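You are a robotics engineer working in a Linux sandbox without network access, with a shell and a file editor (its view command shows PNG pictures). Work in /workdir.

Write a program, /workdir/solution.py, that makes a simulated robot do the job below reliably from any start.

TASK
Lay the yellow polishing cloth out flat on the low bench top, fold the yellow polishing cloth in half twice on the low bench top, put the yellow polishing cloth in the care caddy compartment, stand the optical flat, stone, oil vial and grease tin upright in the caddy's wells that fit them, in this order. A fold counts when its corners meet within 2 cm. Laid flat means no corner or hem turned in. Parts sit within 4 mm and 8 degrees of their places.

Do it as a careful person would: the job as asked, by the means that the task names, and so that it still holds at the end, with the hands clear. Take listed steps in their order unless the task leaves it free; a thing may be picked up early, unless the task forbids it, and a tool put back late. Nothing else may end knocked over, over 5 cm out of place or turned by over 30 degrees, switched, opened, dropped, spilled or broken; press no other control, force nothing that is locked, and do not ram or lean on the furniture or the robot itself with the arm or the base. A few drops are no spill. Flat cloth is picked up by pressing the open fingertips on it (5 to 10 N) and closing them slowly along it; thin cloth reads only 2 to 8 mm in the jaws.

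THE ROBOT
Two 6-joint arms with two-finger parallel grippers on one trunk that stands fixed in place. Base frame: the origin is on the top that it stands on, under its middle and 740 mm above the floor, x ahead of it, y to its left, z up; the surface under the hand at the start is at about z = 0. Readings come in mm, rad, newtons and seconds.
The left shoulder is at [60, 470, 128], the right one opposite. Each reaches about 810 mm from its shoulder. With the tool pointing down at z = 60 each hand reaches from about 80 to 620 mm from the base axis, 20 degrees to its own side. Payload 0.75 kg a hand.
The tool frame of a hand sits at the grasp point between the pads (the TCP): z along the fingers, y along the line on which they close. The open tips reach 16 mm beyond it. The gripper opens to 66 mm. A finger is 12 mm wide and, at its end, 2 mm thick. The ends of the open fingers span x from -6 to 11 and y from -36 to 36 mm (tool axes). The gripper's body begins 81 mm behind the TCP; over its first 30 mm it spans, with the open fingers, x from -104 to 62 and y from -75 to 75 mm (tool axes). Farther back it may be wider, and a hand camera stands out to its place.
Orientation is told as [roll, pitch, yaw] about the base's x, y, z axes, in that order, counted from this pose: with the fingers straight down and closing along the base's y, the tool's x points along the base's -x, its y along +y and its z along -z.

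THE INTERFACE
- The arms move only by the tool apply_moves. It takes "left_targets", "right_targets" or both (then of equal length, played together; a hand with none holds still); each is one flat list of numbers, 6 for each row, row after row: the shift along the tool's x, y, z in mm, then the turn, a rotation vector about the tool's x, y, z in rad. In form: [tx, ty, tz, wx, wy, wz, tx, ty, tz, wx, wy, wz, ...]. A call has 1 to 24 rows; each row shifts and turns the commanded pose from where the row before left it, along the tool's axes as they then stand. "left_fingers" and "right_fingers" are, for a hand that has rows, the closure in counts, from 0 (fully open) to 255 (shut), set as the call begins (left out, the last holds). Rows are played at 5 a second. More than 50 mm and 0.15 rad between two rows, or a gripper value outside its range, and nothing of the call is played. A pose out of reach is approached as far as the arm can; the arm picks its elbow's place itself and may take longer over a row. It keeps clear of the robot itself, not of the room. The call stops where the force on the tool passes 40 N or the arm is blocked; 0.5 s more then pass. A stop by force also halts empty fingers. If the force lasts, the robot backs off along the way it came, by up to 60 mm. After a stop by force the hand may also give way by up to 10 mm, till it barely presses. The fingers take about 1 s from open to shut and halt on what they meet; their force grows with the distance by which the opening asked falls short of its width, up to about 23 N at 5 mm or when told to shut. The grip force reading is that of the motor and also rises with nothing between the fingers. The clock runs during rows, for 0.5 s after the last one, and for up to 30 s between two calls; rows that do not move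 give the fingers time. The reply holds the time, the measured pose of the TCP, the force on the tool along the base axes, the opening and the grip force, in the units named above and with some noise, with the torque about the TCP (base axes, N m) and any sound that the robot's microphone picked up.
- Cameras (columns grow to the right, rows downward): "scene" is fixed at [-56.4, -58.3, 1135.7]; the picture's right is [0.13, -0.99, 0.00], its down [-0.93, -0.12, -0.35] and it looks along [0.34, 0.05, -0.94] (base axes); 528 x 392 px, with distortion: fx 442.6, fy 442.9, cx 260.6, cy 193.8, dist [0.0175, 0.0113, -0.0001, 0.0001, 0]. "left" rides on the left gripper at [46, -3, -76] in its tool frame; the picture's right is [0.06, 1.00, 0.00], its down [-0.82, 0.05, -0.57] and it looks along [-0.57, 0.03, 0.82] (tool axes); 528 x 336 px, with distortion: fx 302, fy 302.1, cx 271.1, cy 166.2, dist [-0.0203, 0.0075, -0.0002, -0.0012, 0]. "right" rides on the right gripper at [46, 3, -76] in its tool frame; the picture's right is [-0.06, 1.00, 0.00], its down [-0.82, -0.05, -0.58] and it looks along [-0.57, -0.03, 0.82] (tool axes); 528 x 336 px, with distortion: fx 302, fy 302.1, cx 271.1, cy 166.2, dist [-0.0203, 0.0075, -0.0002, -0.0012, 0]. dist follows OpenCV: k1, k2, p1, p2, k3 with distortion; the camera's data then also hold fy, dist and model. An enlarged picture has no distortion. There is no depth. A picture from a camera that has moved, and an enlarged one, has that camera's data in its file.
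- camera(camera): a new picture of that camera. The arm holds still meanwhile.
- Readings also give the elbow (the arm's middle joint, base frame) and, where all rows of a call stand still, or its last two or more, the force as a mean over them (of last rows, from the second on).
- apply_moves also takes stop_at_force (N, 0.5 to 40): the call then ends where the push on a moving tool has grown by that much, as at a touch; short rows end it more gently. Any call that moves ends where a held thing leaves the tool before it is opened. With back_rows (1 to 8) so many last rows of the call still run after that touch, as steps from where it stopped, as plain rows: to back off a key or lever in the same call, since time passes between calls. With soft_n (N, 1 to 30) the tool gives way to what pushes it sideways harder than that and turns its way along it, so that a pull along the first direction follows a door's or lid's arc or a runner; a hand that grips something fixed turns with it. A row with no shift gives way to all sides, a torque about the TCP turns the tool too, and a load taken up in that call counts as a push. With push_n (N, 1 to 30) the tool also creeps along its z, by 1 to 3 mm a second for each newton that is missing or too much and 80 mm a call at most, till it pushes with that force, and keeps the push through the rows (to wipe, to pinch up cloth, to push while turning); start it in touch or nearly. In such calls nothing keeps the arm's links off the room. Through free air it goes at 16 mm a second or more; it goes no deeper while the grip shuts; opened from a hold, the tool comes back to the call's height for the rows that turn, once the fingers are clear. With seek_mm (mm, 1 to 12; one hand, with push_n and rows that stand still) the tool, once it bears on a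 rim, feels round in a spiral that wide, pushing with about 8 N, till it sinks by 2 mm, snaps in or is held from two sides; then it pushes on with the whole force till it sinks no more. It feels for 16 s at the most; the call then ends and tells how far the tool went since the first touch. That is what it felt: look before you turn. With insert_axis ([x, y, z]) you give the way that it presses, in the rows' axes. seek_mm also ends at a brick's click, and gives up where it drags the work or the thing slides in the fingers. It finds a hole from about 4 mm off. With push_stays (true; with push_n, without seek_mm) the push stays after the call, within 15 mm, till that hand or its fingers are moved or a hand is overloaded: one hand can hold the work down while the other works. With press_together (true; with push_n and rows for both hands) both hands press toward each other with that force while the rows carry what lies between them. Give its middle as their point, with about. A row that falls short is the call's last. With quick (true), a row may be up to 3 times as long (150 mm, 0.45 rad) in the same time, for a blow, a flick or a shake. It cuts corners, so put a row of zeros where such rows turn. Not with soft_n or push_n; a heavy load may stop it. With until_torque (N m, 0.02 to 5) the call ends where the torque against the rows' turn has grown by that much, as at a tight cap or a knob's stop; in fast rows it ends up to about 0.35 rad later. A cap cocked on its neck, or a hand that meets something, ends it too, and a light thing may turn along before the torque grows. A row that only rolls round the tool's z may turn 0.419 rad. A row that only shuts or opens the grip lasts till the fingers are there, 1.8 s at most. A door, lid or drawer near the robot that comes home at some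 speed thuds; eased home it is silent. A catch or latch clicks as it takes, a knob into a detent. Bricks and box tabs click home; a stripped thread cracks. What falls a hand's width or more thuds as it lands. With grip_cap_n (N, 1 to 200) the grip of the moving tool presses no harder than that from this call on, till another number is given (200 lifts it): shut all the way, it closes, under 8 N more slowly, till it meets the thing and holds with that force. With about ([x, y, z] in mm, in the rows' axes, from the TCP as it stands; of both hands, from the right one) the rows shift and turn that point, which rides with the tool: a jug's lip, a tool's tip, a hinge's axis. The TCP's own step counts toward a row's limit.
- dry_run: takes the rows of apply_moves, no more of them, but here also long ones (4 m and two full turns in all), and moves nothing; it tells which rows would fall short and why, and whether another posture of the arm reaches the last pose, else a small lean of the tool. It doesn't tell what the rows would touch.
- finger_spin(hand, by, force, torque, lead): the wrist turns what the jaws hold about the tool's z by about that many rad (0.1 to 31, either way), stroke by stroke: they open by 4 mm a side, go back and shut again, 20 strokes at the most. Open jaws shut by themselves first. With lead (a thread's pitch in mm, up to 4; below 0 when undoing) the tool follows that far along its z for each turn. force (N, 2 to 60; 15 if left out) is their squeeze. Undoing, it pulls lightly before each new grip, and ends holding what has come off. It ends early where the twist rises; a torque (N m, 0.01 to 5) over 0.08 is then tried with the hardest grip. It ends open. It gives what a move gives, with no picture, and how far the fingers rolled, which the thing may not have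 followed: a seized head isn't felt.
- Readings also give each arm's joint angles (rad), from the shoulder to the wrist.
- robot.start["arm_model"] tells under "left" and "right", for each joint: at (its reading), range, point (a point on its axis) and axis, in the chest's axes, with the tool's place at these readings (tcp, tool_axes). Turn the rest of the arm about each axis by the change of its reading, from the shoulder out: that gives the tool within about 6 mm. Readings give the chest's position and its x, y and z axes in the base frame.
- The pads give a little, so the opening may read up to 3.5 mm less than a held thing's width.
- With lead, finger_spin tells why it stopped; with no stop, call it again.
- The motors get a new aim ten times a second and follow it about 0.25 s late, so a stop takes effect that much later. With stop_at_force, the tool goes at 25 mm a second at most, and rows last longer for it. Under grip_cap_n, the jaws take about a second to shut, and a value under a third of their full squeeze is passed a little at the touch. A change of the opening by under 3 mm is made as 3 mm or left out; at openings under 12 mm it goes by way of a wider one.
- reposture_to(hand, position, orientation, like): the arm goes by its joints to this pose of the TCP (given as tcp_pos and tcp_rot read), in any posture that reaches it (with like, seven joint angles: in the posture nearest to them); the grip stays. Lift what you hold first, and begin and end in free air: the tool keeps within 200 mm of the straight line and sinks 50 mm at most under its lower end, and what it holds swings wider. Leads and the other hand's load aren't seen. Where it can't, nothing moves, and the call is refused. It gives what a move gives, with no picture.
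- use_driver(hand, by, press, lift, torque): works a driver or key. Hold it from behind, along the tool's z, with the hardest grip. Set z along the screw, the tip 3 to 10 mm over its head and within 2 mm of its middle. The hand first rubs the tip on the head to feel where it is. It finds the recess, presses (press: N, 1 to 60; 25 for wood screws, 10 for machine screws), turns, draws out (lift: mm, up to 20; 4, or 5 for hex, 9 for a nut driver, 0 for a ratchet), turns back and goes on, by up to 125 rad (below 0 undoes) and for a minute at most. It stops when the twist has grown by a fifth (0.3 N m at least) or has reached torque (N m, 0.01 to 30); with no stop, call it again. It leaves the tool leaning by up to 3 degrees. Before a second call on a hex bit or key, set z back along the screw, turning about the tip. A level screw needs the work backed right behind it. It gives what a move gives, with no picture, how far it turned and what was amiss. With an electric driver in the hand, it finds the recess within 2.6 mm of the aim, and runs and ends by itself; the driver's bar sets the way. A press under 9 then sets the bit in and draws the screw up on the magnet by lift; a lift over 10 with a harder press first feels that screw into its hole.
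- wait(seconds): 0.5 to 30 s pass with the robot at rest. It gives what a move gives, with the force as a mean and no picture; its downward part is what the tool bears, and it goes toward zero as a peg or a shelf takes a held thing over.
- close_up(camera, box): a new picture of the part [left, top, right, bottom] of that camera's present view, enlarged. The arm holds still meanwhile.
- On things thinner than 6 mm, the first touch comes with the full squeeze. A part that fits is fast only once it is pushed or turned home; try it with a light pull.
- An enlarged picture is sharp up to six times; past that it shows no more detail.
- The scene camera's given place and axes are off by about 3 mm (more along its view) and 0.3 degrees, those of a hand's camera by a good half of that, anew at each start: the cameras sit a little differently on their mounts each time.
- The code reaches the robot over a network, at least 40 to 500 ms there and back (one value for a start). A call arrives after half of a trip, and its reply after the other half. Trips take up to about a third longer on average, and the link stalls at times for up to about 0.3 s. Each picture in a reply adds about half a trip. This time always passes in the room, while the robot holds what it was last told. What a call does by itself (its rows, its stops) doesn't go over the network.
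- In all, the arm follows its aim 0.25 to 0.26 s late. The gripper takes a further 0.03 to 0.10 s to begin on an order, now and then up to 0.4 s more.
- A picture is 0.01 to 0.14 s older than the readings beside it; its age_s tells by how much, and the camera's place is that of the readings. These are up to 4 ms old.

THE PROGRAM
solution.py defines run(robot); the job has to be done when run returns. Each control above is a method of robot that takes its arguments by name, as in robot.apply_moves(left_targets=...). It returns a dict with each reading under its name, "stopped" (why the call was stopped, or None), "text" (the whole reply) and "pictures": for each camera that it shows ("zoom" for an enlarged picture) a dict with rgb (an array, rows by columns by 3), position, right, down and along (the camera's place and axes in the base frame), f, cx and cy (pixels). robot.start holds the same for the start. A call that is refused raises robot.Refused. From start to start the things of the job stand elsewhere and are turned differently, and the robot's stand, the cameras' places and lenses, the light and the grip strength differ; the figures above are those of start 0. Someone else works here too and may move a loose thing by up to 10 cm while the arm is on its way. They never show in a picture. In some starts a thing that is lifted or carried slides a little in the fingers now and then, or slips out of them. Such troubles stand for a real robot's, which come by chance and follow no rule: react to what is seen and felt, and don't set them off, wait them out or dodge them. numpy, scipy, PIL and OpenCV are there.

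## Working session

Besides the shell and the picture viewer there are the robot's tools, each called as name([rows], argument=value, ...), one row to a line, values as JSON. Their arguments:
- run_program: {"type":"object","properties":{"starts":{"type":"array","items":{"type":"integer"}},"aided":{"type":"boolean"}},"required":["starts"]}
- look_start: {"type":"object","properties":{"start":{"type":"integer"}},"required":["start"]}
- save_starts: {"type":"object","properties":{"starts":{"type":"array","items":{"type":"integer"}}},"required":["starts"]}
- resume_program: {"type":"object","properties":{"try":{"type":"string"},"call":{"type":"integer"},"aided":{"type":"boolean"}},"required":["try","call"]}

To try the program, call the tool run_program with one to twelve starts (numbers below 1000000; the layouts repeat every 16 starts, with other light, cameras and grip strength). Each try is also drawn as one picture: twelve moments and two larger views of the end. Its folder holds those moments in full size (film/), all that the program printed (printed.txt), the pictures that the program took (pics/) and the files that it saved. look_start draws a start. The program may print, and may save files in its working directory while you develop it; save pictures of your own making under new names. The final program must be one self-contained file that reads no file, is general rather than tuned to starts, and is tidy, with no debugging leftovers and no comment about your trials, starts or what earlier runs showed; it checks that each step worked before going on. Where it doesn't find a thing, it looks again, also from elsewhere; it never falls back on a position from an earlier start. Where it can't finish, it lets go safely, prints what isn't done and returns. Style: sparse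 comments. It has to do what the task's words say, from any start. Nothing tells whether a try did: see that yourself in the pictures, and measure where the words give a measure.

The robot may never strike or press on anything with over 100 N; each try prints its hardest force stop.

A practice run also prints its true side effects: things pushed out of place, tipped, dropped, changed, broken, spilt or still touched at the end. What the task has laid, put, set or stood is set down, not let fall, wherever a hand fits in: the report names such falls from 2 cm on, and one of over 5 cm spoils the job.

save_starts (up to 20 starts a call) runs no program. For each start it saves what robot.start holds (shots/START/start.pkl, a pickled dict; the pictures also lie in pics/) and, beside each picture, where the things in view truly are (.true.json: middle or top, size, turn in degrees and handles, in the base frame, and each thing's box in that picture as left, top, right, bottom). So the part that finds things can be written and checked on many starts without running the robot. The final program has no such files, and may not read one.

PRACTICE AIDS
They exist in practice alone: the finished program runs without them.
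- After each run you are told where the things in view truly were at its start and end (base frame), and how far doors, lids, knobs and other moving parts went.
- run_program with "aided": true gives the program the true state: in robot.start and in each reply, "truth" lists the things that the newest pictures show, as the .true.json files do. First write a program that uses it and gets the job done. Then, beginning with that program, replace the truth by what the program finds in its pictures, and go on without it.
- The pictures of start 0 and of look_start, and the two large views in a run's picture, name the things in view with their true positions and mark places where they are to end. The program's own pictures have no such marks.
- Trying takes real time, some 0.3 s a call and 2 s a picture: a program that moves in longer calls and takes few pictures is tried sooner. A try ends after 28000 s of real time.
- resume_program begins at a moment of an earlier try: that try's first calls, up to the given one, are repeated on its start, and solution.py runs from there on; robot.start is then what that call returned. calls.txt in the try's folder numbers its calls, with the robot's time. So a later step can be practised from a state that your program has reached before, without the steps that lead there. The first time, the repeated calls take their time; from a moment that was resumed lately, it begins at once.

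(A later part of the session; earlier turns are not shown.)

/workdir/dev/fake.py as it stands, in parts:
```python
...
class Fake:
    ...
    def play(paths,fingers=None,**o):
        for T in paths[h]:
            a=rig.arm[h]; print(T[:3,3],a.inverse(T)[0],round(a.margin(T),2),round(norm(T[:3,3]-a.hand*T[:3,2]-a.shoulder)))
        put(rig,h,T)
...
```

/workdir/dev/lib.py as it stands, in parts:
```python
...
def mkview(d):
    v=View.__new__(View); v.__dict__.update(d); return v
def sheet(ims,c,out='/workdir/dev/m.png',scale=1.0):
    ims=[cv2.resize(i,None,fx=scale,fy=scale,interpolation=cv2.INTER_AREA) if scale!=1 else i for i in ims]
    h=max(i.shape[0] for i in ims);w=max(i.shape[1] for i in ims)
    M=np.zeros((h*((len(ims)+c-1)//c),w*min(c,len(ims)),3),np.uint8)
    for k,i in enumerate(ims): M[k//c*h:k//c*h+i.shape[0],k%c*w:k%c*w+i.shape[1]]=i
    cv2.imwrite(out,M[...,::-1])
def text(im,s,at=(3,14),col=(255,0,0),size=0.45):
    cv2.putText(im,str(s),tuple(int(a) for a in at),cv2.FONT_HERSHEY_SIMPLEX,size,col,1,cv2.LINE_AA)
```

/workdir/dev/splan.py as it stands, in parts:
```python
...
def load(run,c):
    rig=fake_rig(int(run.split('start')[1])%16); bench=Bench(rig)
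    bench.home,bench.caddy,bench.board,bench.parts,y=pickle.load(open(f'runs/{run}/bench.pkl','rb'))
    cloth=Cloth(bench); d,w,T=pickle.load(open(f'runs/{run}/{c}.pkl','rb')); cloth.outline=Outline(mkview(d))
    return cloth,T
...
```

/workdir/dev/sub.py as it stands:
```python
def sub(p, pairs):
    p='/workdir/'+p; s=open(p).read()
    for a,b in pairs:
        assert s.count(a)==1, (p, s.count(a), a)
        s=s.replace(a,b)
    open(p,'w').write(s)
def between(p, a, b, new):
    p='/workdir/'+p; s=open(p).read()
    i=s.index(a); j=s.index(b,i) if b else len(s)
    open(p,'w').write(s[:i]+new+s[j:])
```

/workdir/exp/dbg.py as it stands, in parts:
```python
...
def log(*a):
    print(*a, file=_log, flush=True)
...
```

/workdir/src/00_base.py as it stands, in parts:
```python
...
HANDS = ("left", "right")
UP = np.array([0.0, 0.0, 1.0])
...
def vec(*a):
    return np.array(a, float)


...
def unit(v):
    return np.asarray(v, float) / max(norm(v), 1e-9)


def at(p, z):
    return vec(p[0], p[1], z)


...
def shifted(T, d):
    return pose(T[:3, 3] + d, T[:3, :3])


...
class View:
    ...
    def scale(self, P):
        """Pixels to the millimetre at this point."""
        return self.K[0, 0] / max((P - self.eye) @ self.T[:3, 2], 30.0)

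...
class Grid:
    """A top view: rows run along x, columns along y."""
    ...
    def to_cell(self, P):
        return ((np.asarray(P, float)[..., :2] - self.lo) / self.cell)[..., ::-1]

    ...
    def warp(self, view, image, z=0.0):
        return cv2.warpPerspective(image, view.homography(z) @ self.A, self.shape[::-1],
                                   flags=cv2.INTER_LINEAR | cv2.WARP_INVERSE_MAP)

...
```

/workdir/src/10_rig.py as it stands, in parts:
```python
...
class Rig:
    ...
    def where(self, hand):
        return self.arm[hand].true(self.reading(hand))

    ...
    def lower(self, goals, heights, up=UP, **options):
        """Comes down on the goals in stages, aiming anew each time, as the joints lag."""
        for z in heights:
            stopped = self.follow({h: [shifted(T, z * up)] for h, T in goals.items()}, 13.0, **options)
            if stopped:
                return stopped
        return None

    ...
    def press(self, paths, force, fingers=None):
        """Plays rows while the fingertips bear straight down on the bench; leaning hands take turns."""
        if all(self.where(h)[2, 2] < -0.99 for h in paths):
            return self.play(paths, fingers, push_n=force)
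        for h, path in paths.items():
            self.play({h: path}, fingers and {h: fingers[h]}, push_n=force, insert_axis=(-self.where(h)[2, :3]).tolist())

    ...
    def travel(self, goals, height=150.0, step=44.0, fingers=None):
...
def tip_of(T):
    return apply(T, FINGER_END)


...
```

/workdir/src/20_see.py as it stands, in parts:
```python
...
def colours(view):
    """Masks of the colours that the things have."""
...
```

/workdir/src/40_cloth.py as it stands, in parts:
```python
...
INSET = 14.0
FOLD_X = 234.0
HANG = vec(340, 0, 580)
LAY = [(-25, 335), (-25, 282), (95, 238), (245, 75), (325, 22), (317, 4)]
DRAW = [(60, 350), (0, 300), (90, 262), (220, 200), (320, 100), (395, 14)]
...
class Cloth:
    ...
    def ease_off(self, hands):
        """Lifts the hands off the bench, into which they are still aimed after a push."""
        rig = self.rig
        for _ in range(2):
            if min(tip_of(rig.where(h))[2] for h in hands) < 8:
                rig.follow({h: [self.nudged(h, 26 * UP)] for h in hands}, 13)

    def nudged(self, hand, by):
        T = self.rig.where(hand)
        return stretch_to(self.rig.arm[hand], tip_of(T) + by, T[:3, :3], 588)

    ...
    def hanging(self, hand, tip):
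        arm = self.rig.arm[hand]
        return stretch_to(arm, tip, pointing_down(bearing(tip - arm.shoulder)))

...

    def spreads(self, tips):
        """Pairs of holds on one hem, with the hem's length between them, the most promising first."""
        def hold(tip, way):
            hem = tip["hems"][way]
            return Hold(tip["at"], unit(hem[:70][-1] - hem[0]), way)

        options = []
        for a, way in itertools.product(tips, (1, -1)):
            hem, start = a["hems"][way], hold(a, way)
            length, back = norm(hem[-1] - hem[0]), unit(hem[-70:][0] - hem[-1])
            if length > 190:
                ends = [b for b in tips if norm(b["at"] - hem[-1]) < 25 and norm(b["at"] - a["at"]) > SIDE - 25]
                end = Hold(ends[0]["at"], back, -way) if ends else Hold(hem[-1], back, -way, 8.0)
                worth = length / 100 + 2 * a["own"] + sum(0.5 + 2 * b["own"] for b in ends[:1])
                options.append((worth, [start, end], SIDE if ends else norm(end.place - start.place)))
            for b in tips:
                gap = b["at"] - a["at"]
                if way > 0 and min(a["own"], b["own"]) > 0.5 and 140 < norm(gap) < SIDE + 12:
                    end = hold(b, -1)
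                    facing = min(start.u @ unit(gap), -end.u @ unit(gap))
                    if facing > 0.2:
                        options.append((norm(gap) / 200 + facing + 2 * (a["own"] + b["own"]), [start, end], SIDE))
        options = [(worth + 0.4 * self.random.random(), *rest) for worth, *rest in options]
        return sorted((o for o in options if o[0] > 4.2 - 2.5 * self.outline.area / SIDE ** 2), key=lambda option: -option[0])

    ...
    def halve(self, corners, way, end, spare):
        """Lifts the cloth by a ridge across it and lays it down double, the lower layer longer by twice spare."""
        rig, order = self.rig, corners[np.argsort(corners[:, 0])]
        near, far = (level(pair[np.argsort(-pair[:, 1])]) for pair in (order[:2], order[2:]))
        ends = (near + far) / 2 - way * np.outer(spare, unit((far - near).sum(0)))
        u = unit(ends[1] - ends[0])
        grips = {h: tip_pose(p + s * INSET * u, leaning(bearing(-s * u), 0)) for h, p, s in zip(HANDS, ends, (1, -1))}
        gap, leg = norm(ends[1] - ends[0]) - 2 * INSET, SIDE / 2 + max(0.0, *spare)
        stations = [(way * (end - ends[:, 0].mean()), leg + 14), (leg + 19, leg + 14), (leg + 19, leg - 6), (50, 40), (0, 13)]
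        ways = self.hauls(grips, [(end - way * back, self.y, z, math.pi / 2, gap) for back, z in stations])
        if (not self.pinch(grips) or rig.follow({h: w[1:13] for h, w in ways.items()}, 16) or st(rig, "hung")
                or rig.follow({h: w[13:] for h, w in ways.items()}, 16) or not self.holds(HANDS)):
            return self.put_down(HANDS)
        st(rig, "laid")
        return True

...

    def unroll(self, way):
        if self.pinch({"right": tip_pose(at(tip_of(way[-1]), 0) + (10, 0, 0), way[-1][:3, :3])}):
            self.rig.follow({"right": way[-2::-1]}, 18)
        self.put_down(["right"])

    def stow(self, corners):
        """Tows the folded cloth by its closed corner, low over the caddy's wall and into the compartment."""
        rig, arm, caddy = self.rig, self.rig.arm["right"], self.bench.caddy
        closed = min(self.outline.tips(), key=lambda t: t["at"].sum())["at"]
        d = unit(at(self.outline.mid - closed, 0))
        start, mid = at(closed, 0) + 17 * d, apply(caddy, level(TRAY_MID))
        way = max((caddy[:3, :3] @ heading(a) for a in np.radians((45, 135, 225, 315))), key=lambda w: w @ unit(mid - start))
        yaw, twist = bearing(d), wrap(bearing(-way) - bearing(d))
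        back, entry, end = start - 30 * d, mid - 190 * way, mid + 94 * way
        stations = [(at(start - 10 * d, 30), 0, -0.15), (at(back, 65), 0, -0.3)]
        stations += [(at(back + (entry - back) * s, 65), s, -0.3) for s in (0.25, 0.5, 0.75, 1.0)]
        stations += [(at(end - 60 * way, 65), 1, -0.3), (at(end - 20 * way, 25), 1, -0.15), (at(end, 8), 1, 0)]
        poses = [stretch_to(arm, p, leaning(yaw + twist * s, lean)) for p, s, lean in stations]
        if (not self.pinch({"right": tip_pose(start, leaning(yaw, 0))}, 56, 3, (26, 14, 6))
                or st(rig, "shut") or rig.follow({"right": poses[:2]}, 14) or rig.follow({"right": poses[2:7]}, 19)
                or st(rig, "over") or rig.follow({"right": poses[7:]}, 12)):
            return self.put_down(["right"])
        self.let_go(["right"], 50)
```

```bash
cd /workdir; cat exp/e46.py exp/e49.py; cat build.py; cat runs/067*/log.txt | cut -c1-220; nproc; free -g
```

```text
def aside(bench, cloth):
    T = bench.caddy
    top = apply(T, level(rectangle((0, 0), CADDY_HALF)))[:, 1].max() - T[1, 3]
    return flat_pose(np.clip(T[0, 3], 380, 410), min(T[1, 3], cloth.limit - 500 - top), yaw_of(T))

def run(robot):
    rig = Rig(robot); bench = Bench(rig)
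    bench.calibrate()
    home = bench.find_caddy()
    bench.survey()
    cloth = Cloth(bench); rng = np.random.default_rng(int(abs(home[0, 3]) * 1000))
    bench.slide_caddy(aside(bench, cloth)); dump_cal(rig)
    dump('bench', (home, bench.caddy, bench.board, bench.parts, cloth.y))
    k = 0
    while rig.state['time_s'] < 800:
        try:
            sh = cloth.look(); show(cloth, 'c%02d' % k); k += 1
            corners, gaps = sh.quadrangle(); sides = sides_of(corners)
            log('   quad', sides, gaps)
            drawn, cloth.drawn = cloth.drawn, 0
            if sides.min() > 306 and gaps.max() < 8.5 and sides.max() < 325:
                cloth.bias = rng.uniform(-5, 3); log(' fold bias', round(cloth.bias, 1))
                cloth.fold(corners)
                sh = cloth.look(4); show(cloth, 'f%02d' % k)
            elif drawn and sides.min() > 275 and sides.max() < 325 and gaps.max() < 12:
                log(' smooth'); cloth.smooth(corners, drawn)
            else:
                cloth.step()
        except Failed as e:
            log('FAILED', e); print('FAILED', e)
            try: cloth.put_down(HANDS)
            except Failed: return
def setup(robot, RUN):
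    rig = Rig(robot); restore(rig, RUN); bench = Bench(rig)
    bench.home, bench.caddy, bench.board, bench.parts, y = pickle.load(open('/workdir/runs/%s/bench.pkl' % RUN, 'rb'))
    return rig, bench, Cloth(bench)

def main(robot):
    V = variant(); rig, bench, cloth = setup(robot, V['run'])
    sh = cloth.look(); Q, gaps = sh.quadrangle(); log(Q, gaps); show(cloth, 'c0')
    cloth.turn_over(Q, Q[np.argmax(gaps)])
    for i, tilt in enumerate((0.06, 0.1, 0.03, None)):
        sh = cloth.look(); Q, gaps = sh.quadrangle(); log(Q, gaps); show(cloth, 'c%d' % (i + 1))
        k = int(np.argmin(Q.sum(1))); dbg_zoom(rig, 'z%d' % i, Q[k], 50)
        if gaps[k] < 6 or tilt is None: break
        cloth.comb(Q[k], unit(unit(Q[k - 1] - Q[k]) + unit(Q[(k + 1) % 4] - Q[k])), gaps[k], tilt)
    cloth.step()
    sh = cloth.look(); Q, gaps = sh.quadrangle(); log(Q, gaps); show(cloth, 'c9')
import sys,glob
parts=sorted(glob.glob('/workdir/src/*.py'))
s=''.join(open(p).read() for p in parts)
if len(sys.argv)>1:
    s+='\n\n'+open('/workdir/exp/dbg.py').read()+'\n\n'+open(sys.argv[1]).read()
open('/workdir/solution.py','w').write(s)
compile(s,'solution.py','exec')
[[ 172.8 -208. ]
 [ 486.1 -206. ]
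 [ 484.7  102.6]
 [ 173.6  109. ]] [ 4.4 16.2  2.2  9.9]
c0 [[480, 104, 7], [465, -187, 1], [170, -203, 1], [178, 108, 1]] sides [291.4 295.4 311.1 302.1] 0.98 top 11.0
c0 area 96780 t 541.7 call 3
  pinch [('left', array([-0.4,  1.2, -0.4]), 2.7), ('right', array([-0.2,  0.1, -0.3]), 2.7)]
   hung [[230, 109, 41], [204, -175, 57], [214, -199, 107], [211, 113, 107]] [2.7, 2.7] [[219, 98, 212], [218, -186, 213]]
   laid [[263, 111, 2], [272, -184, 14], [317, -200, 3], [324, 112, 7]] [2.7, 2.7] [[427, 97, 19], [426, -188, 14]]
[[ 261.4 -200.7]
 [ 446.4 -204.1]
 [ 448.5  111.9]
 [ 262.8  111.9]] [15.2  0.7  0.8  6.1]
c1 [[262, 110, 2], [272, -183, 14], [317, -200, 3], [323, 112, 6]] sides [293.4  49.3 312.1  61.2] 0.58 top 16.0
c1 area 57791 t 586.7 call 21
  comb right [ 0.7  1.6 -0.3] 5.1
  combed [-25.6 -26.2   1.2] 65.9 3.346736317122545
[[ 255.2 -207.7]
 [ 441.4 -213. ]
 [ 445.7  104.6]
 [ 261.3  105.2]] [11.7  0.7  0.4  5.5]
c2 [[260, 104, 2], [259, -199, 17], [312, -207, 3], [320, 105, 6]] sides [303.4  55.4 312.1  60.1] 0.59 top 17.0
c2 area 58058 t 616.0 call 35
  comb right [ 0.2  0.6 -0.1] 6.5
  combed [-26.7 -27.8   3. ] 65.9 6.369447581272654
[[ 248.2 -217.2]
 [ 434.6 -222.8]
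 [ 441.    94.9]
 [ 256.6   95.1]] [11.3  0.5  0.8  4. ]
c3 [[255, 94, 2], [252, -209, 16], [305, -217, 3], [315, 95, 6]] sides [303.3  55.2 312.2  60.1] 0.58 top 16.0
c3 area 58082 t 645.3 call 49
  comb right [ 0.5  2.1 -0.1] 6.2
  combed [-26.8 -25.1   0.8] 65.9 1.6830138710908324
[[ 242.7 -223.8]
 [ 429.3 -230. ]
 [ 438.4   86.8]
 [ 254.1   89.7]] [12.1  0.5  0.5  4.7]
c4 [[252, 88, 2], [246, -215, 17], [300, -222, 3], [312, 89, 6]] sides [303.4  56.2 311.2  60.1] 0.59 top 17.0
c4 area 58132 t 675.8 call 63
 pair 5.6 [ 246.8 -210.6] [256.3  85.4] 313 True
  plan (array([0., 0.]), array([0., 0.]), np.float64(-1.0), np.float64(2.0)) 0.0
  pinch [('left', array([-3.8,  0.2, -0.4]), 2.7), ('right', array([ 0.5,  0.1, -0.1]), 3.8)]
   hung [[572, 100, 310], [558, -181, 312], [604, -193, 70], [601, 115, 74]] [2.7, 2.2] [[575, 90, 331], [575, -177, 330]]
   down [[237, 111, 11], [222, -190, 17], [503, -201, 2], [498, 113, 1]] [2.7, 2.2] [[243, 92, 25], [245, -184, 26]]
[[ 176.6 -210.2]
 [ 488.5 -212.6]
 [ 494.   102.6]
 [ 176.5  104.5]] [7.3 2.5 6.8 2.7]
c9 [[174, 106, 2], [176, -203, 14], [485, -210, 2], [488, 103, 1]] sides [309.2 309.3 313.  314. ] 1.0 top 14.0
c9 area 98645 t 733.5 call 89
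2
               total        used        free      shared  buff/cache   available
Mem:               3           0           3           0           0           3
Swap:              0           0           0
```

```bash
cd /workdir; python3 - <<'E'
import pickle,glob
d=pickle.load(open('runs/068_start5/c1.pkl','rb'))
print(d[2]['cloth'])
E
ls runs/068_start5 runs/063_start5 | head -80; cat dev/lib.py; cat runs/068_start5/log.txt | cut -c1-250
```

```text
{'name': 'yellow polishing cloth', 'centre': [278.0, 47.0, 5.0], 'corners': [[192.0, 114.0, 11.0], [209.0, -37.0, 14.0], [365.0, -19.0, 5.0], [339.0, 135.0, 4.0]], 'top_z': 21.0, 'own_corners': [[339.0, 135.0, 4.0], [334.0, 102.0, 8.0], [332.0, 136.0, 9.0], [345.0, 119.0, 1.0]], 'lies_open': 0.26}
runs/063_start5:
bench.pkl
c00.pkl
c00.png
c01.pkl
c01.png
c02.pkl
c02.png
c03.pkl
c03.png
c04.pkl
c04.png
c05.pkl
c05.png
c06.pkl
c06.png
c07.pkl
c07.png
c08.pkl
c08.png
c09.pkl
c09.png
c10.pkl
c10.png
cal.pkl
calls.txt
film
film.png
log.txt
low01.png
low02.png
low03.png
low04.png
low05.png
low06.png
low07.png
low08.png
low09.png
low10.png
low11.png
low12.png
pics
printed.txt
solution.py

runs/068_start5:
c0.pkl
c0.png
c1.pkl
c1.png
c2.pkl
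c2.png
c3.pkl
c3.png
calls.txt
film
film.png
log.txt
pics
printed.txt
solution.py
import glob,pickle,sys,os
src=''.join(open(p).read() for p in sorted(glob.glob('/workdir/src/*.py')))
def log(*a): pass
exec(compile(src,'src','exec'))
np.set_printoptions(precision=2, suppress=True, linewidth=200)
def mkview(d):
    v=View.__new__(View); v.__dict__.update(d); return v
def sheet(ims,c,out='/workdir/dev/m.png',scale=1.0):
    ims=[cv2.resize(i,None,fx=scale,fy=scale,interpolation=cv2.INTER_AREA) if scale!=1 else i for i in ims]
    h=max(i.shape[0] for i in ims);w=max(i.shape[1] for i in ims)
    M=np.zeros((h*((len(ims)+c-1)//c),w*min(c,len(ims)),3),np.uint8)
    for k,i in enumerate(ims): M[k//c*h:k//c*h+i.shape[0],k%c*w:k%c*w+i.shape[1]]=i
    cv2.imwrite(out,M[...,::-1])
def text(im,s,at=(3,14),col=(255,0,0),size=0.45):
    cv2.putText(im,str(s),tuple(int(a) for a in at),cv2.FONT_HERSHEY_SIMPLEX,size,col,1,cv2.LINE_AA)
[[ 172.8 -208. ]
 [ 486.1 -206. ]
 [ 484.7  102.6]
 [ 173.6  109. ]] [ 4.4 16.2  2.2  9.9]
c0 [[480, 104, 7], [465, -187, 1], [170, -203, 1], [178, 108, 1]] sides [291.4 295.4 311.1 302.1] 0.98 top 11.0
c0 area 96780 t 541.7 call 3
  pinch [('left', array([-1.1,  0.2, -0.4]), 2.7), ('right', array([-1. , -1.8, -0. ]), 2.4)]
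   hung [[423, 114, 48], [400, -173, 55], [407, -209, 64], [401, 104, 46]] [2.7, 2.4] [[411, 101, 183], [410, -189, 178]]
   laid [[368, 117, 9], [360, -179, 1], [352, -211, 2], [367, 104, 1]] [2.7, 2.4] [[236, 97, 9], [238, -188, 11]]
   left [[369, 115, 10], [359, -179, 1], [351, -211, 2], [368, 102, 1]] [35.9, 2.4] [[201, 718, 231], [237, -189, 11]]
   roll1 [[362, 123, 5], [344, 105, 9], [348, 129, 9], [365, 107, 1]] [35.9, 2.4] [[201, 718, 233], [236, 99, 20]]
   back [[362, 119, 9], [356, -177, 1], [349, -211, 2], [365, 104, 1]] [35.9, 2.4] [[201, 718, 234], [235, -184, 6]]
   rolled [[339, 135, 3], [334, 103, 9], [339, 133, 4], [345, 119, 1]] [35.9, 2.4] [[201, 718, 235], [235, 100, 12]]
c1 [[339, 135, 4], [334, 102, 8], [332, 136, 9], [345, 119, 1]] sides [33.6 34.1 22.8 17.3] 0.26 top 21.0
c1 area 24595 t 629.5 call 37
  pinch [('right', array([5.4, 1.9, 3.5]), 2.4)]
c2 [[339, 108, 6], [370, -32, 1], [325, -193, 1], [343, 92, 1]] sides [143.5 167.2 285.6  17.2] 0.44 top 42.0
c2 area 41431 t 673.2 call 55
 pair 6.1 [ 326.5 -194.1] [342.2 105.4] 313 True
  plan (array([0., 0.]), array([0., 0.]), np.float64(1.0), np.float64(3.0)) 0.0
  pinch [('left', array([-1.5, -1. ,  0.5]), 3.2), ('right', array([-2.2,  0.4,  0.5]), 4.3)]
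   gap 285 288
   gap 285 283
   gap 285 279
   down [[463, 110, 31], [366, -93, 13], [358, -169, 1], [469, 92, 17]] [3.2, 1.6] [[464, 94, 29], [463, -185, 25]]
[[ 358.9   98.1]
 [ 369.2 -177.3]
 [ 473.5 -191.3]
 [ 493.5  109.4]] [0.5 4.7 7.  4.5]
c3 [[498, 109, 1], [365, -92, 13], [352, -165, 1], [493, 67, 1]] sides [241.3  75.1 271.5  42.3] 0.33 top 49.0
c3 area 31496 t 729.5 call 79
```

```bash
cd /workdir; for r in runs/06[0-3]_start*; do if grep -q "fold bias" $r/log.txt; then echo "== $r"; grep -B4 -A9 "fold bias" $r/log.txt | grep -E "^c[0-9]+ \[|fold bias|hung|laid|strip|roll|^f[0-9]+ \[|left" | cut -c1-170; fi; done | head -90
```

```text
== runs/063_start0
c04 [[183, 116, 3], [170, -194, 1], [487, -202, 1], [495, 110, 2]] sides [310.3 317.1 312.1 312.1] 1.0 top 8.0
 fold bias -0.2
  pinch [('left', array([-1. , -1.7, -0.7]), 3.0), ('right', array([-0.7, -0.3, -0.6]), 3.2)]
   hung [[406, 116, 42], [412, -198, 39], [422, -197, 38], [423, 116, 42]] [2.8, 2.8] [[409, 98, 182], [409, -189, 180]]
   laid [[367, 117, 1], [371, -199, 1], [380, -200, 3], [381, 115, 5]] [2.8, 2.8] [[238, 97, 8], [237, -189, 10]]
   left [[370, 115, 1], [371, -199, 1], [379, -200, 3], [384, 113, 6]] [35.8, 2.8] [[201, 718, 229], [237, -189, 10]]
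   rolled [[366, 122, 1], [376, 109, 8], [370, 125, 4], [376, 123, 3]] [35.8, 2.8] [[201, 718, 231], [234, 103, 14]]
f05 [[367, 122, 1], [376, 108, 8], [370, 125, 5], [376, 123, 2]] sides [18.1 18.3  7.   9.1] 0.26 top 25.0
c05 [[367, 122, 1], [376, 108, 8], [370, 125, 5], [376, 123, 2]] sides [18.1 18.3  7.   9.1] 0.26 top 25.0
== runs/063_start1
c06 [[539, 108, 1], [544, -202, 2], [236, -204, 7], [229, 109, 1]] sides [310.  308.  313.1 310. ] 0.98 top 11.0
 fold bias 1.7
  pinch [('left', array([-0.4, -0.1, -0.2]), 2.8), ('right', array([-1.2,  0.9, -1.1]), 3.1)]
   hung [[408, 104, 44], [409, -212, 39], [398, -207, 45], [407, 104, 49]] [2.8, 2.8] [[409, 98, 184], [407, -186, 180]]
   laid [[375, 101, 1], [378, -215, 1], [367, -209, 1], [363, 103, 4]] [2.8, 2.8] [[237, 96, 8], [238, -188, 10]]
   left [[375, 101, 1], [377, -215, 1], [367, -209, 1], [365, 102, 3]] [35.7, 2.8] [[200, 717, 230], [238, -188, 11]]
   rolled [[367, 117, 1], [370, 99, 2], [370, 90, 11], [355, 119, 1]] [35.7, 2.8] [[201, 718, 233], [235, 101, 14]]
f07 [[367, 117, 1], [370, 98, 2], [370, 90, 10], [355, 119, 1]] sides [19.3 11.3 33.9 12.2] 0.27 top 25.0
c07 [[367, 117, 1], [370, 98, 2], [370, 90, 10], [355, 119, 1]] sides [19.3 11.3 33.9 12.2] 0.27 top 25.0
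== runs/063_start12
c11 [[544, -193, 5], [544, 113, 3], [234, 127, 3], [230, -184, 3]] sides [306.  310.3 311.  314.1] 0.99 top 11.0
 fold bias -2.8
  pinch [('left', array([ 0.3, -0.6, -1.3]), 3.2), ('right', array([-1.6,  1.8, -1.9]), 3.0)]
   hung [[413, -211, 56], [415, 105, 44], [399, 119, 46], [407, -193, 41]] [2.9, 2.9] [[408, 94, 183], [408, -186, 180]]
   laid [[371, -210, 4], [380, 106, 7], [370, 120, 1], [374, -195, 1]] [3.0, 3.0] [[239, 96, 7], [238, -184, 10]]
   left [[370, -211, 4], [380, 105, 7], [370, 120, 1], [374, -195, 1]] [35.9, 3.0] [[202, 719, 233], [238, -185, 11]]
   rolled [[360, 134, 1], [379, 107, 5], [369, 121, 1], [377, 105, 7]] [35.9, 2.9] [[202, 718, 234], [236, 97, 13]]
f12 [[360, 134, 1], [379, 107, 6], [369, 121, 1], [376, 105, 7]] sides [33.4 17.9 18.5 33.7] 0.27 top 30.0
c12 [[360, 134, 1], [379, 107, 6], [369, 121, 1], [376, 105, 7]] sides [33.4 17.9 18.5 33.7] 0.27 top 30.0
== runs/063_start4
c05 [[230, -197, 9], [544, -198, 1], [549, 108, 2], [236, 117, 10]] sides [314.1 306.  313.2 314.1] 0.99 top 10.0
 fold bias -4.9
  pinch [('left', array([-3. , -1. , -1.5]), 2.8), ('right', array([-0.1,  2.6,  0.3]), 5.9)]
   hung [[394, -198, 57], [407, -206, 35], [411, 106, 29], [396, 109, 61]] [2.8, 2.8] [[409, 98, 184], [408, -188, 180]]
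   laid [[352, -209, 1], [354, -212, 1], [363, 103, 1], [360, 105, 1]] [2.8, 2.8] [[238, 98, 7], [240, -188, 12]]
   left [[352, -209, 1], [353, -212, 1], [363, 103, 1], [360, 105, 1]] [35.8, 2.8] [[203, 718, 234], [239, -189, 12]]
   rolled [[355, 99, 32], [360, 108, 23], [336, 140, 3], [325, 138, 1]] [35.8, 2.8] [[202, 717, 235], [232, 99, 11]]
f06 [[356, 99, 32], [362, 108, 23], [336, 140, 2], [325, 138, 1]] sides [14.1 46.3 11.2 58.7] 0.28 top 32.0
c06 [[356, 99, 32], [362, 108, 23], [336, 140, 2], [325, 138, 1]] sides [14.1 46.3 11.2 58.7] 0.28 top 32.0
== runs/063_start6
c09 [[169, 91, 7], [139, -218, 7], [451, -255, 2], [480, 56, 8]] sides [310.5 314.2 312.4 313. ] 0.99 top 9.0
 fold bias 2.4
  pinch [('left', array([-3.5, -1.8, -1.2]), 2.6), ('right', array([-1.7,  1.1, -1.4]), 2.6)]
   hung [[409, 84, 43], [391, -226, 41], [413, -243, 58], [428, 66, 43]] [2.6, 2.6] [[409, 60, 182], [409, -223, 176]]
   laid [[374, 78, 4], [344, -206, 1], [358, -250, 6], [382, 62, 10]] [2.6, 2.6] [[234, 56, 7], [236, -226, 13]]
   left [[374, 78, 4], [344, -206, 1], [358, -251, 6], [382, 62, 10]] [35.7, 2.6] [[200, 716, 231], [235, -227, 13]]
   rolled [[372, 81, 2], [352, 63, 26], [357, 106, 1], [379, 67, 8]] [35.7, 2.9] [[200, 717, 233], [232, 64, 6]]
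f10 [[373, 80, 3], [352, 62, 26], [357, 106, 1], [379, 66, 8]] sides [36.  50.9 46.2 16. ] 0.27 top 26.0
== runs/063_start8
c03 [[509, -202, 1], [509, 110, 1], [193, 114, 2], [201, -193, 13]] sides [312.  316.  307.3 308.4] 0.99 top 13.0
 fold bias -4.9
  pinch [('left', array([-3.2, -0. , -1.5]), 3.5), ('right', array([ 1. , -0.5, -1.2]), 2.8)]
   hung [[417, -206, 43], [411, 109, 28], [396, 128, 62], [393, -181, 45]] [2.4, 2.4] [[408, 101, 185], [406, -188, 180]]
   laid [[374, -208, 1], [330, 97, 1], [293, 116, 1], [342, -183, 1]] [2.1, 2.8] [[236, 97, 7], [238, -186, 10]]
   left [[374, -208, 1], [331, 97, 1], [296, 117, 1], [341, -182, 1]] [36.0, 2.8] [[201, 718, 230], [238, -187, 10]]
   rolled [[351, 149, 1], [307, 122, 1], [275, 133, 1], [359, 109, 25]] [36.0, 2.4] [[201, 718, 232], [233, 97, 9]]
f04 [[352, 149, 1], [308, 122, 1], [275, 134, 1], [360, 108, 25]] sides [51.6 35.1 92.1 48.2] 0.27 top 25.0
c04 [[352, 149, 1], [308, 122, 1], [275, 134, 1], [360, 108, 25]] sides [51.6 35.1 92.1 48.2] 0.27 top 25.0
c11 [[446, -199, 1], [131, -196, 3], [138, 118, 1], [448, 112, 1]] sides [315.  314.1 310.1 311. ] 0.99 top 8.0
 fold bias 1.3
  pinch [('left', array([-1.2,  1.5, -1.5]), 2.8), ('right', array([-1.1, -0.2, -0.9]), 2.8)]
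   hung [[422, -196, 39], [411, -197, 39], [412, 118, 43], [414, 115, 47]] [2.8, 2.4] [[409, 99, 182], [408, -190, 178]]
   laid [[379, -197, 2], [368, -199, 1], [369, 117, 1], [375, 117, 1]] [2.8, 2.4] [[235, 99, 9], [237, -188, 10]]
   left [[378, -197, 2], [368, -199, 1], [369, 117, 1], [375, 117, 1]] [35.7, 2.4] [[200, 719, 232], [237, -188, 10]]
   rolled [[355, 136, 6], [368, 118, 8], [364, 126, 1], [369, 126, 3]] [35.7, 2.4] [[200, 718, 234], [233, 100, 13]]
f12 [[356, 136, 6], [368, 118, 8], [364, 126, 1], [369, 126, 3]] sides [21.7 11.4  5.4 16.7] 0.26 top 25.0
c12 [[356, 136, 6], [368, 118, 8], [364, 126, 1], [369, 126, 3]] sides [21.7 11.4  5.4 16.7] 0.26 top 25.0
```

```bash
cd /workdir/dev; cat > v1.py <<'E'
from lib import *
ims=[]
for f in ['063_start0/f05','063_start1/f07','063_start12/f12','063_start8/f12','063_start6/f10','068_start5/c1']:
    d,white,tr=pickle.load(open('../runs/%s.pkl'%f,'rb')); v=mkview(d)
    C=np.array(tr['cloth']['own_corners']); m=C.mean(0)[:2]
    g=Grid(m-(90,90),m+(45,45),0.3)
    im=g.warp(v,v.rgb,4).astype(np.float32)
    r=im[...,:2].mean(2); y=colours(v)['yellow']; med=np.median(v.rgb[y][:,:2])
    e=np.clip(128+(r/med-1)*600,0,255).astype(np.uint8); e=np.dstack([e]*3).copy()
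    for c in C: cv2.drawMarker(e,tuple(g.to_cell(c).astype(int).tolist()),(255,0,0),cv2.MARKER_CROSS,9,1)
    e=e[::-1,::-1].copy(); text(e,f+' %.2f'%v.scale(vec(*m,0))); ims.append(e)
sheet(ims,3)
E
python3 v1.py
```

```text
(no output)
```

View /workdir/dev/m.png

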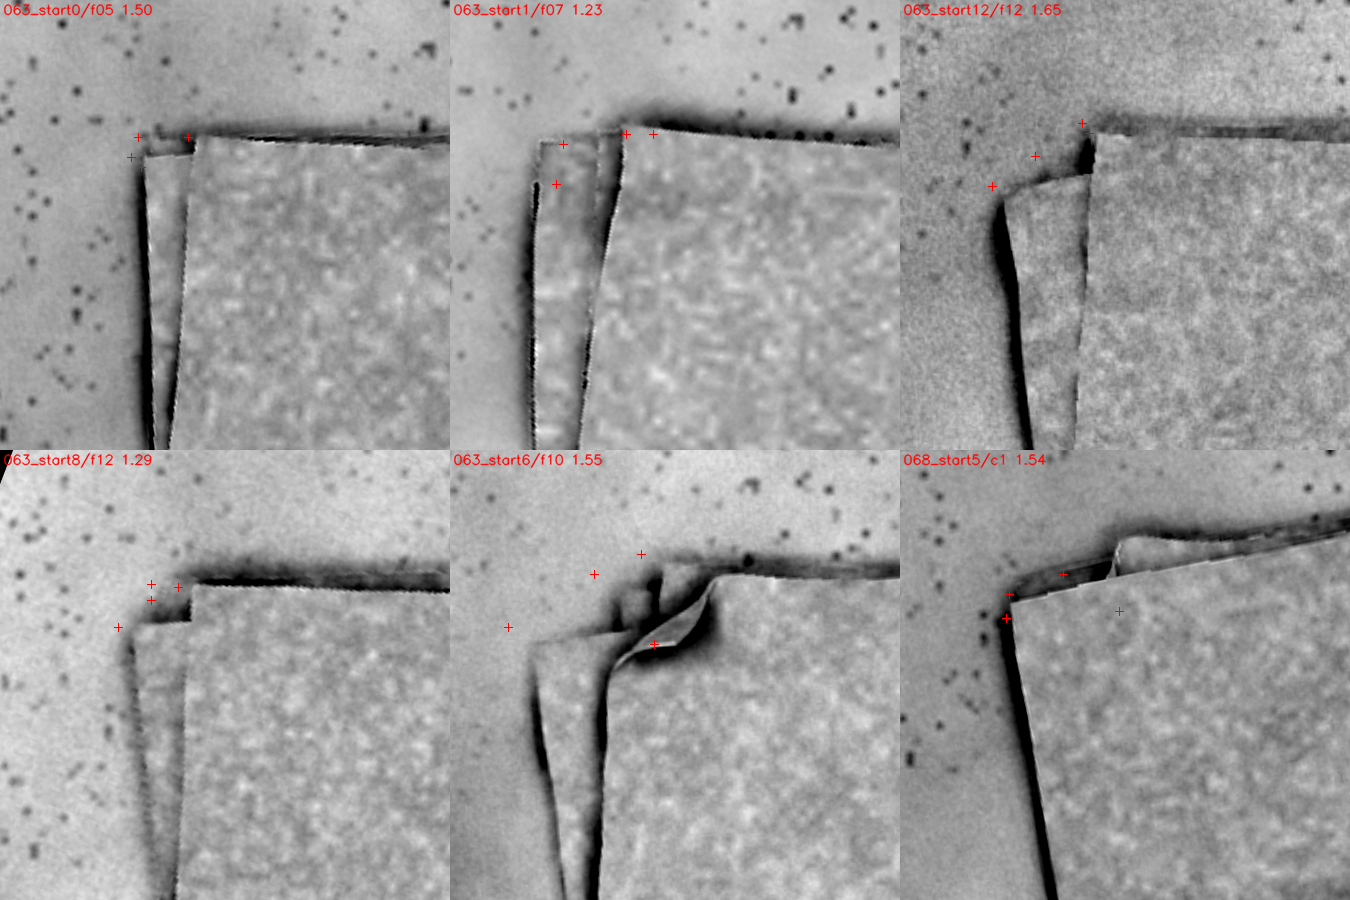

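```bash
cd /workdir; ls runs/068_start5/pics | head -30; python3 - <<'E'
import cv2,glob
fs=sorted(glob.glob('/workdir/runs/068_start5/pics/*scene.png'))
print(fs)
import numpy as np
ims=[cv2.resize(cv2.imread(f)[60:300,130:400],None,fx=2.4,fy=2.4,interpolation=cv2.INTER_CUBIC) for f in fs[3:7]]
cv2.imwrite('/workdir/dev/m.png',np.vstack([np.hstack(ims[:2]),np.hstack(ims[2:4])]))
E
```

```text
309_zoom.json
309_zoom.png
310_scene.json
310_scene.png
311_scene.json
311_scene.png
312_zoom.json
312_zoom.png
322_scene.json
322_scene.png
324_scene.json
324_scene.png
329_scene.json
329_scene.png
332_scene.json
332_scene.png
335_scene.json
335_scene.png
339_scene.json
339_scene.png
345_scene.json
345_scene.png
346_zoom.json
346_zoom.png
364_scene.json
364_scene.png
365_zoom.json
365_zoom.png
379_scene.json
379_scene.png
['/workdir/runs/068_start5/pics/310_scene.png', '/workdir/runs/068_start5/pics/311_scene.png', '/workdir/runs/068_start5/pics/322_scene.png', '/workdir/runs/068_start5/pics/324_scene.png', '/workdir/runs/068_start5/pics/329_scene.png', '/workdir/runs/068_start5/pics/332_scene.png', '/workdir/runs/068_start5/pics/335_scene.png', '/workdir/runs/068_start5/pics/339_scene.png', '/workdir/runs/068_start5/pics/345_scene.png', '/workdir/runs/068_start5/pics/364_scene.png', '/workdir/runs/068_start5/pics/379_scene.png', '/workdir/runs/068_start5/pics/389_scene.png']
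```

View /workdir/dev/m.png

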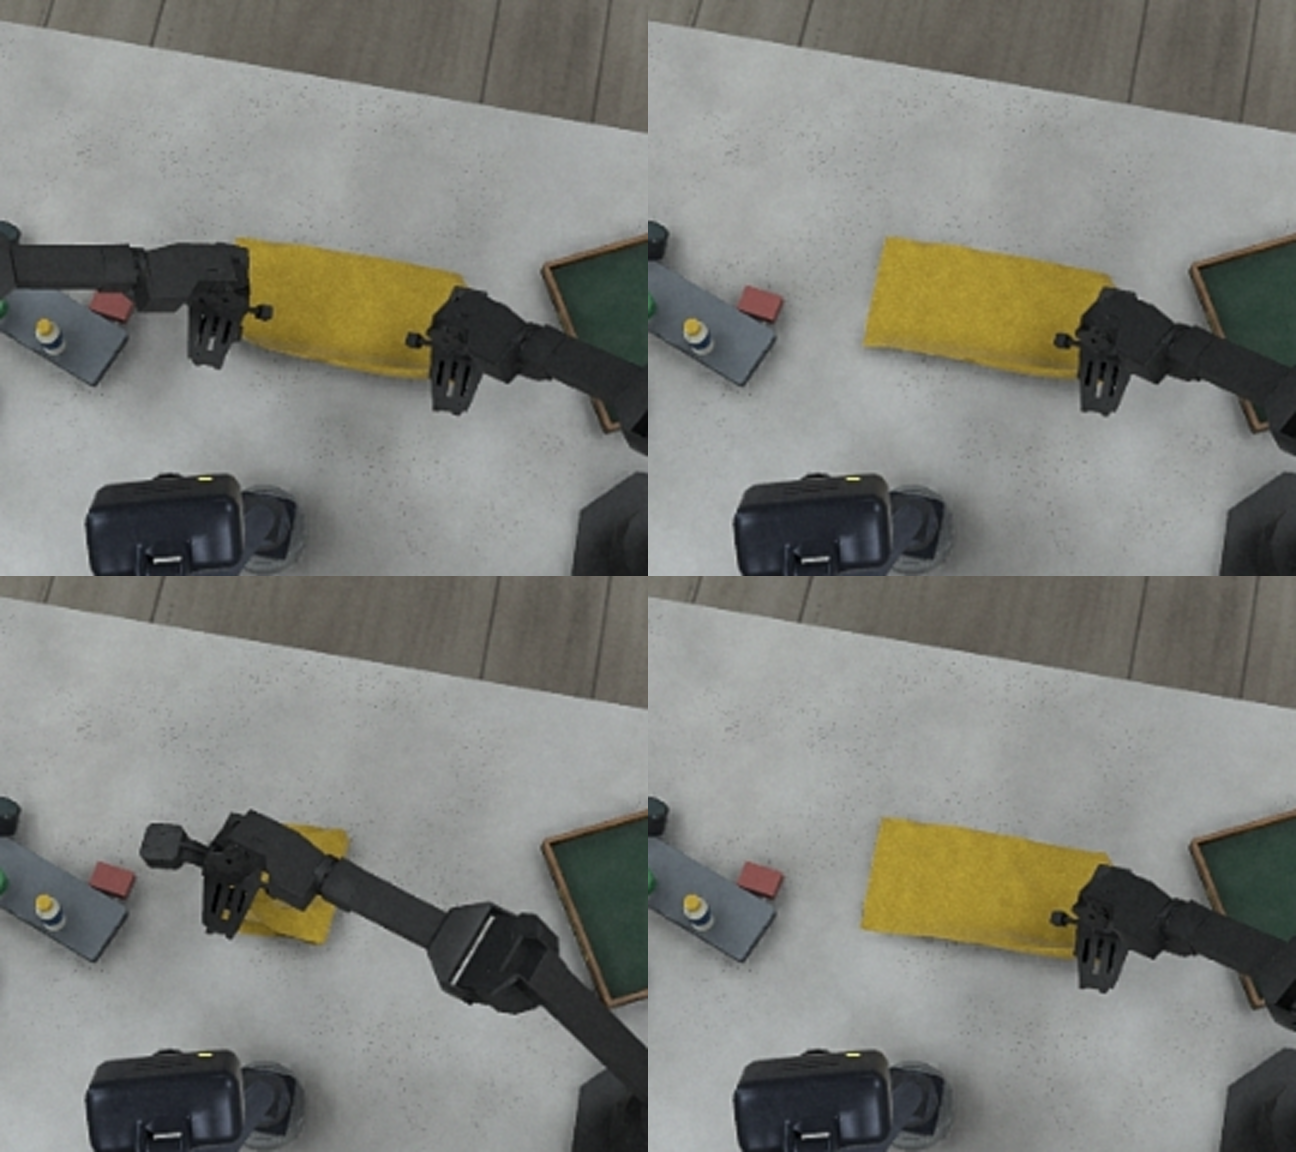

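```bash
cd /workdir
cd dev; cat sub.py; cat fake.py | head -60; cat > ed.py <<'E'
from sub import *
between('src/40_cloth.py', '    def unroll(self, way):', '    def stow(self', '')
sub('src/40_cloth.py', [
("""        stations = [(way * (end - ends[:, 0].mean()), leg + 14), (leg + 19, leg + 14), (leg + 19, leg - 6), (50, 40), (0, 13)]
""", """        stations = [(way * (end - ends[:, 0].mean()), leg + 10), (RAMP, leg + 10), (RAMP - 85, leg - 22), (55, 45), (0, 13)]
"""),
("FOLD_X = 234.0\n", "FOLD_X = 234.0\nRAMP = 245.0\n"),
("""    def spreads(self, tips):
""", '''    def tauten(self, ends, insets, by):
        """Pins one corner with a fingertip and draws the opposite one away from it."""
        rig, order = self.rig, np.argsort(-ends[:, 1])
        d = unit(at(ends[order[0]] - ends[order[1]], 0))
        outward = dict(zip(HANDS, (d, -d)))
        goals = {h: self.hanging(h, at(ends[k], 0) - insets[k] * outward[h]) for h, k in zip(HANDS, order)}
        hand = min(HANDS, key=lambda h: outward[h][0])
        span = lambda: (tip_of(rig.where("left")) - tip_of(rig.where("right"))) @ d
        rig.travel({h: shifted(T, 40 * UP) for h, T in goals.items()}, 130, fingers={h: 0 for h in HANDS})
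        rig.lower(goals, (18, 7))
        rig.press({h: [None] * 5 for h in HANDS}, 4)
        start, led = span(), 0.0
        for _ in range(8):
            step = min(start + by - span(), 6.0)
            if step < 0.7:
                break
            rig.play({hand: [self.nudged(hand, step * outward[hand])]})
            led += step
            log("   led", round(led, 1), round(span() - start, 1))
        rig.play({hand: [self.nudged(hand, 0.7 * (span() - start - led) * outward[hand])]})
        log("  tauten", round(by, 1), round(span() - start, 1))
        self.ease_off(HANDS)
        log("  lifted", round(span() - start, 1))

    def spreads(self, tips):
'''),
])
E
python3 ed.py
```

```text
def sub(p, pairs):
    p='/workdir/'+p; s=open(p).read()
    for a,b in pairs:
        assert s.count(a)==1, (p, s.count(a), a)
        s=s.replace(a,b)
    open(p,'w').write(s)
def between(p, a, b, new):
    p='/workdir/'+p; s=open(p).read()
    i=s.index(a); j=s.index(b,i) if b else len(s)
    open(p,'w').write(s[:i]+new+s[j:])
from lib import *
class Fake:
    def __init__(s,k=0):
        s.start=pickle.load(open(f'/workdir/shots/{k}/start.pkl','rb'))
def fake_rig(k=0):
    rig=Rig.__new__(Rig); rig.robot=Fake(k); rig.state=dict(rig.robot.start)
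    chest=np.array(rig.state['chest position'],float)
    rig.arm={h:Arm(rig.state['arm_model'][h],chest) for h in HANDS}; rig.scene=View(rig.state['pictures']['scene']); rig.speckles=None
    rig.mount_error={h:np.zeros(3) for h in HANDS}
    return rig
def put(rig,h,T):
    rig.state[h+'_tcp_pos']=T[:3,3].tolist(); rig.state[h+'_tcp_rot']=Rotation.from_matrix(T[:3,:3]@DOWN_AXES).as_euler('xyz').tolist()
if __name__=='__main__':
    rig=fake_rig(); h='right'; put(rig,h,pose(vec(230,-20,130),pointing_down(2.2,(0.3,0.1))))
    def play(paths,fingers=None,**o):
        for T in paths[h]:
            a=rig.arm[h]; print(T[:3,3],a.inverse(T)[0],round(a.margin(T),2),round(norm(T[:3,3]-a.hand*T[:3,2]-a.shoulder)))
        put(rig,h,T)
    rig.play=play; rig.park(h)
```

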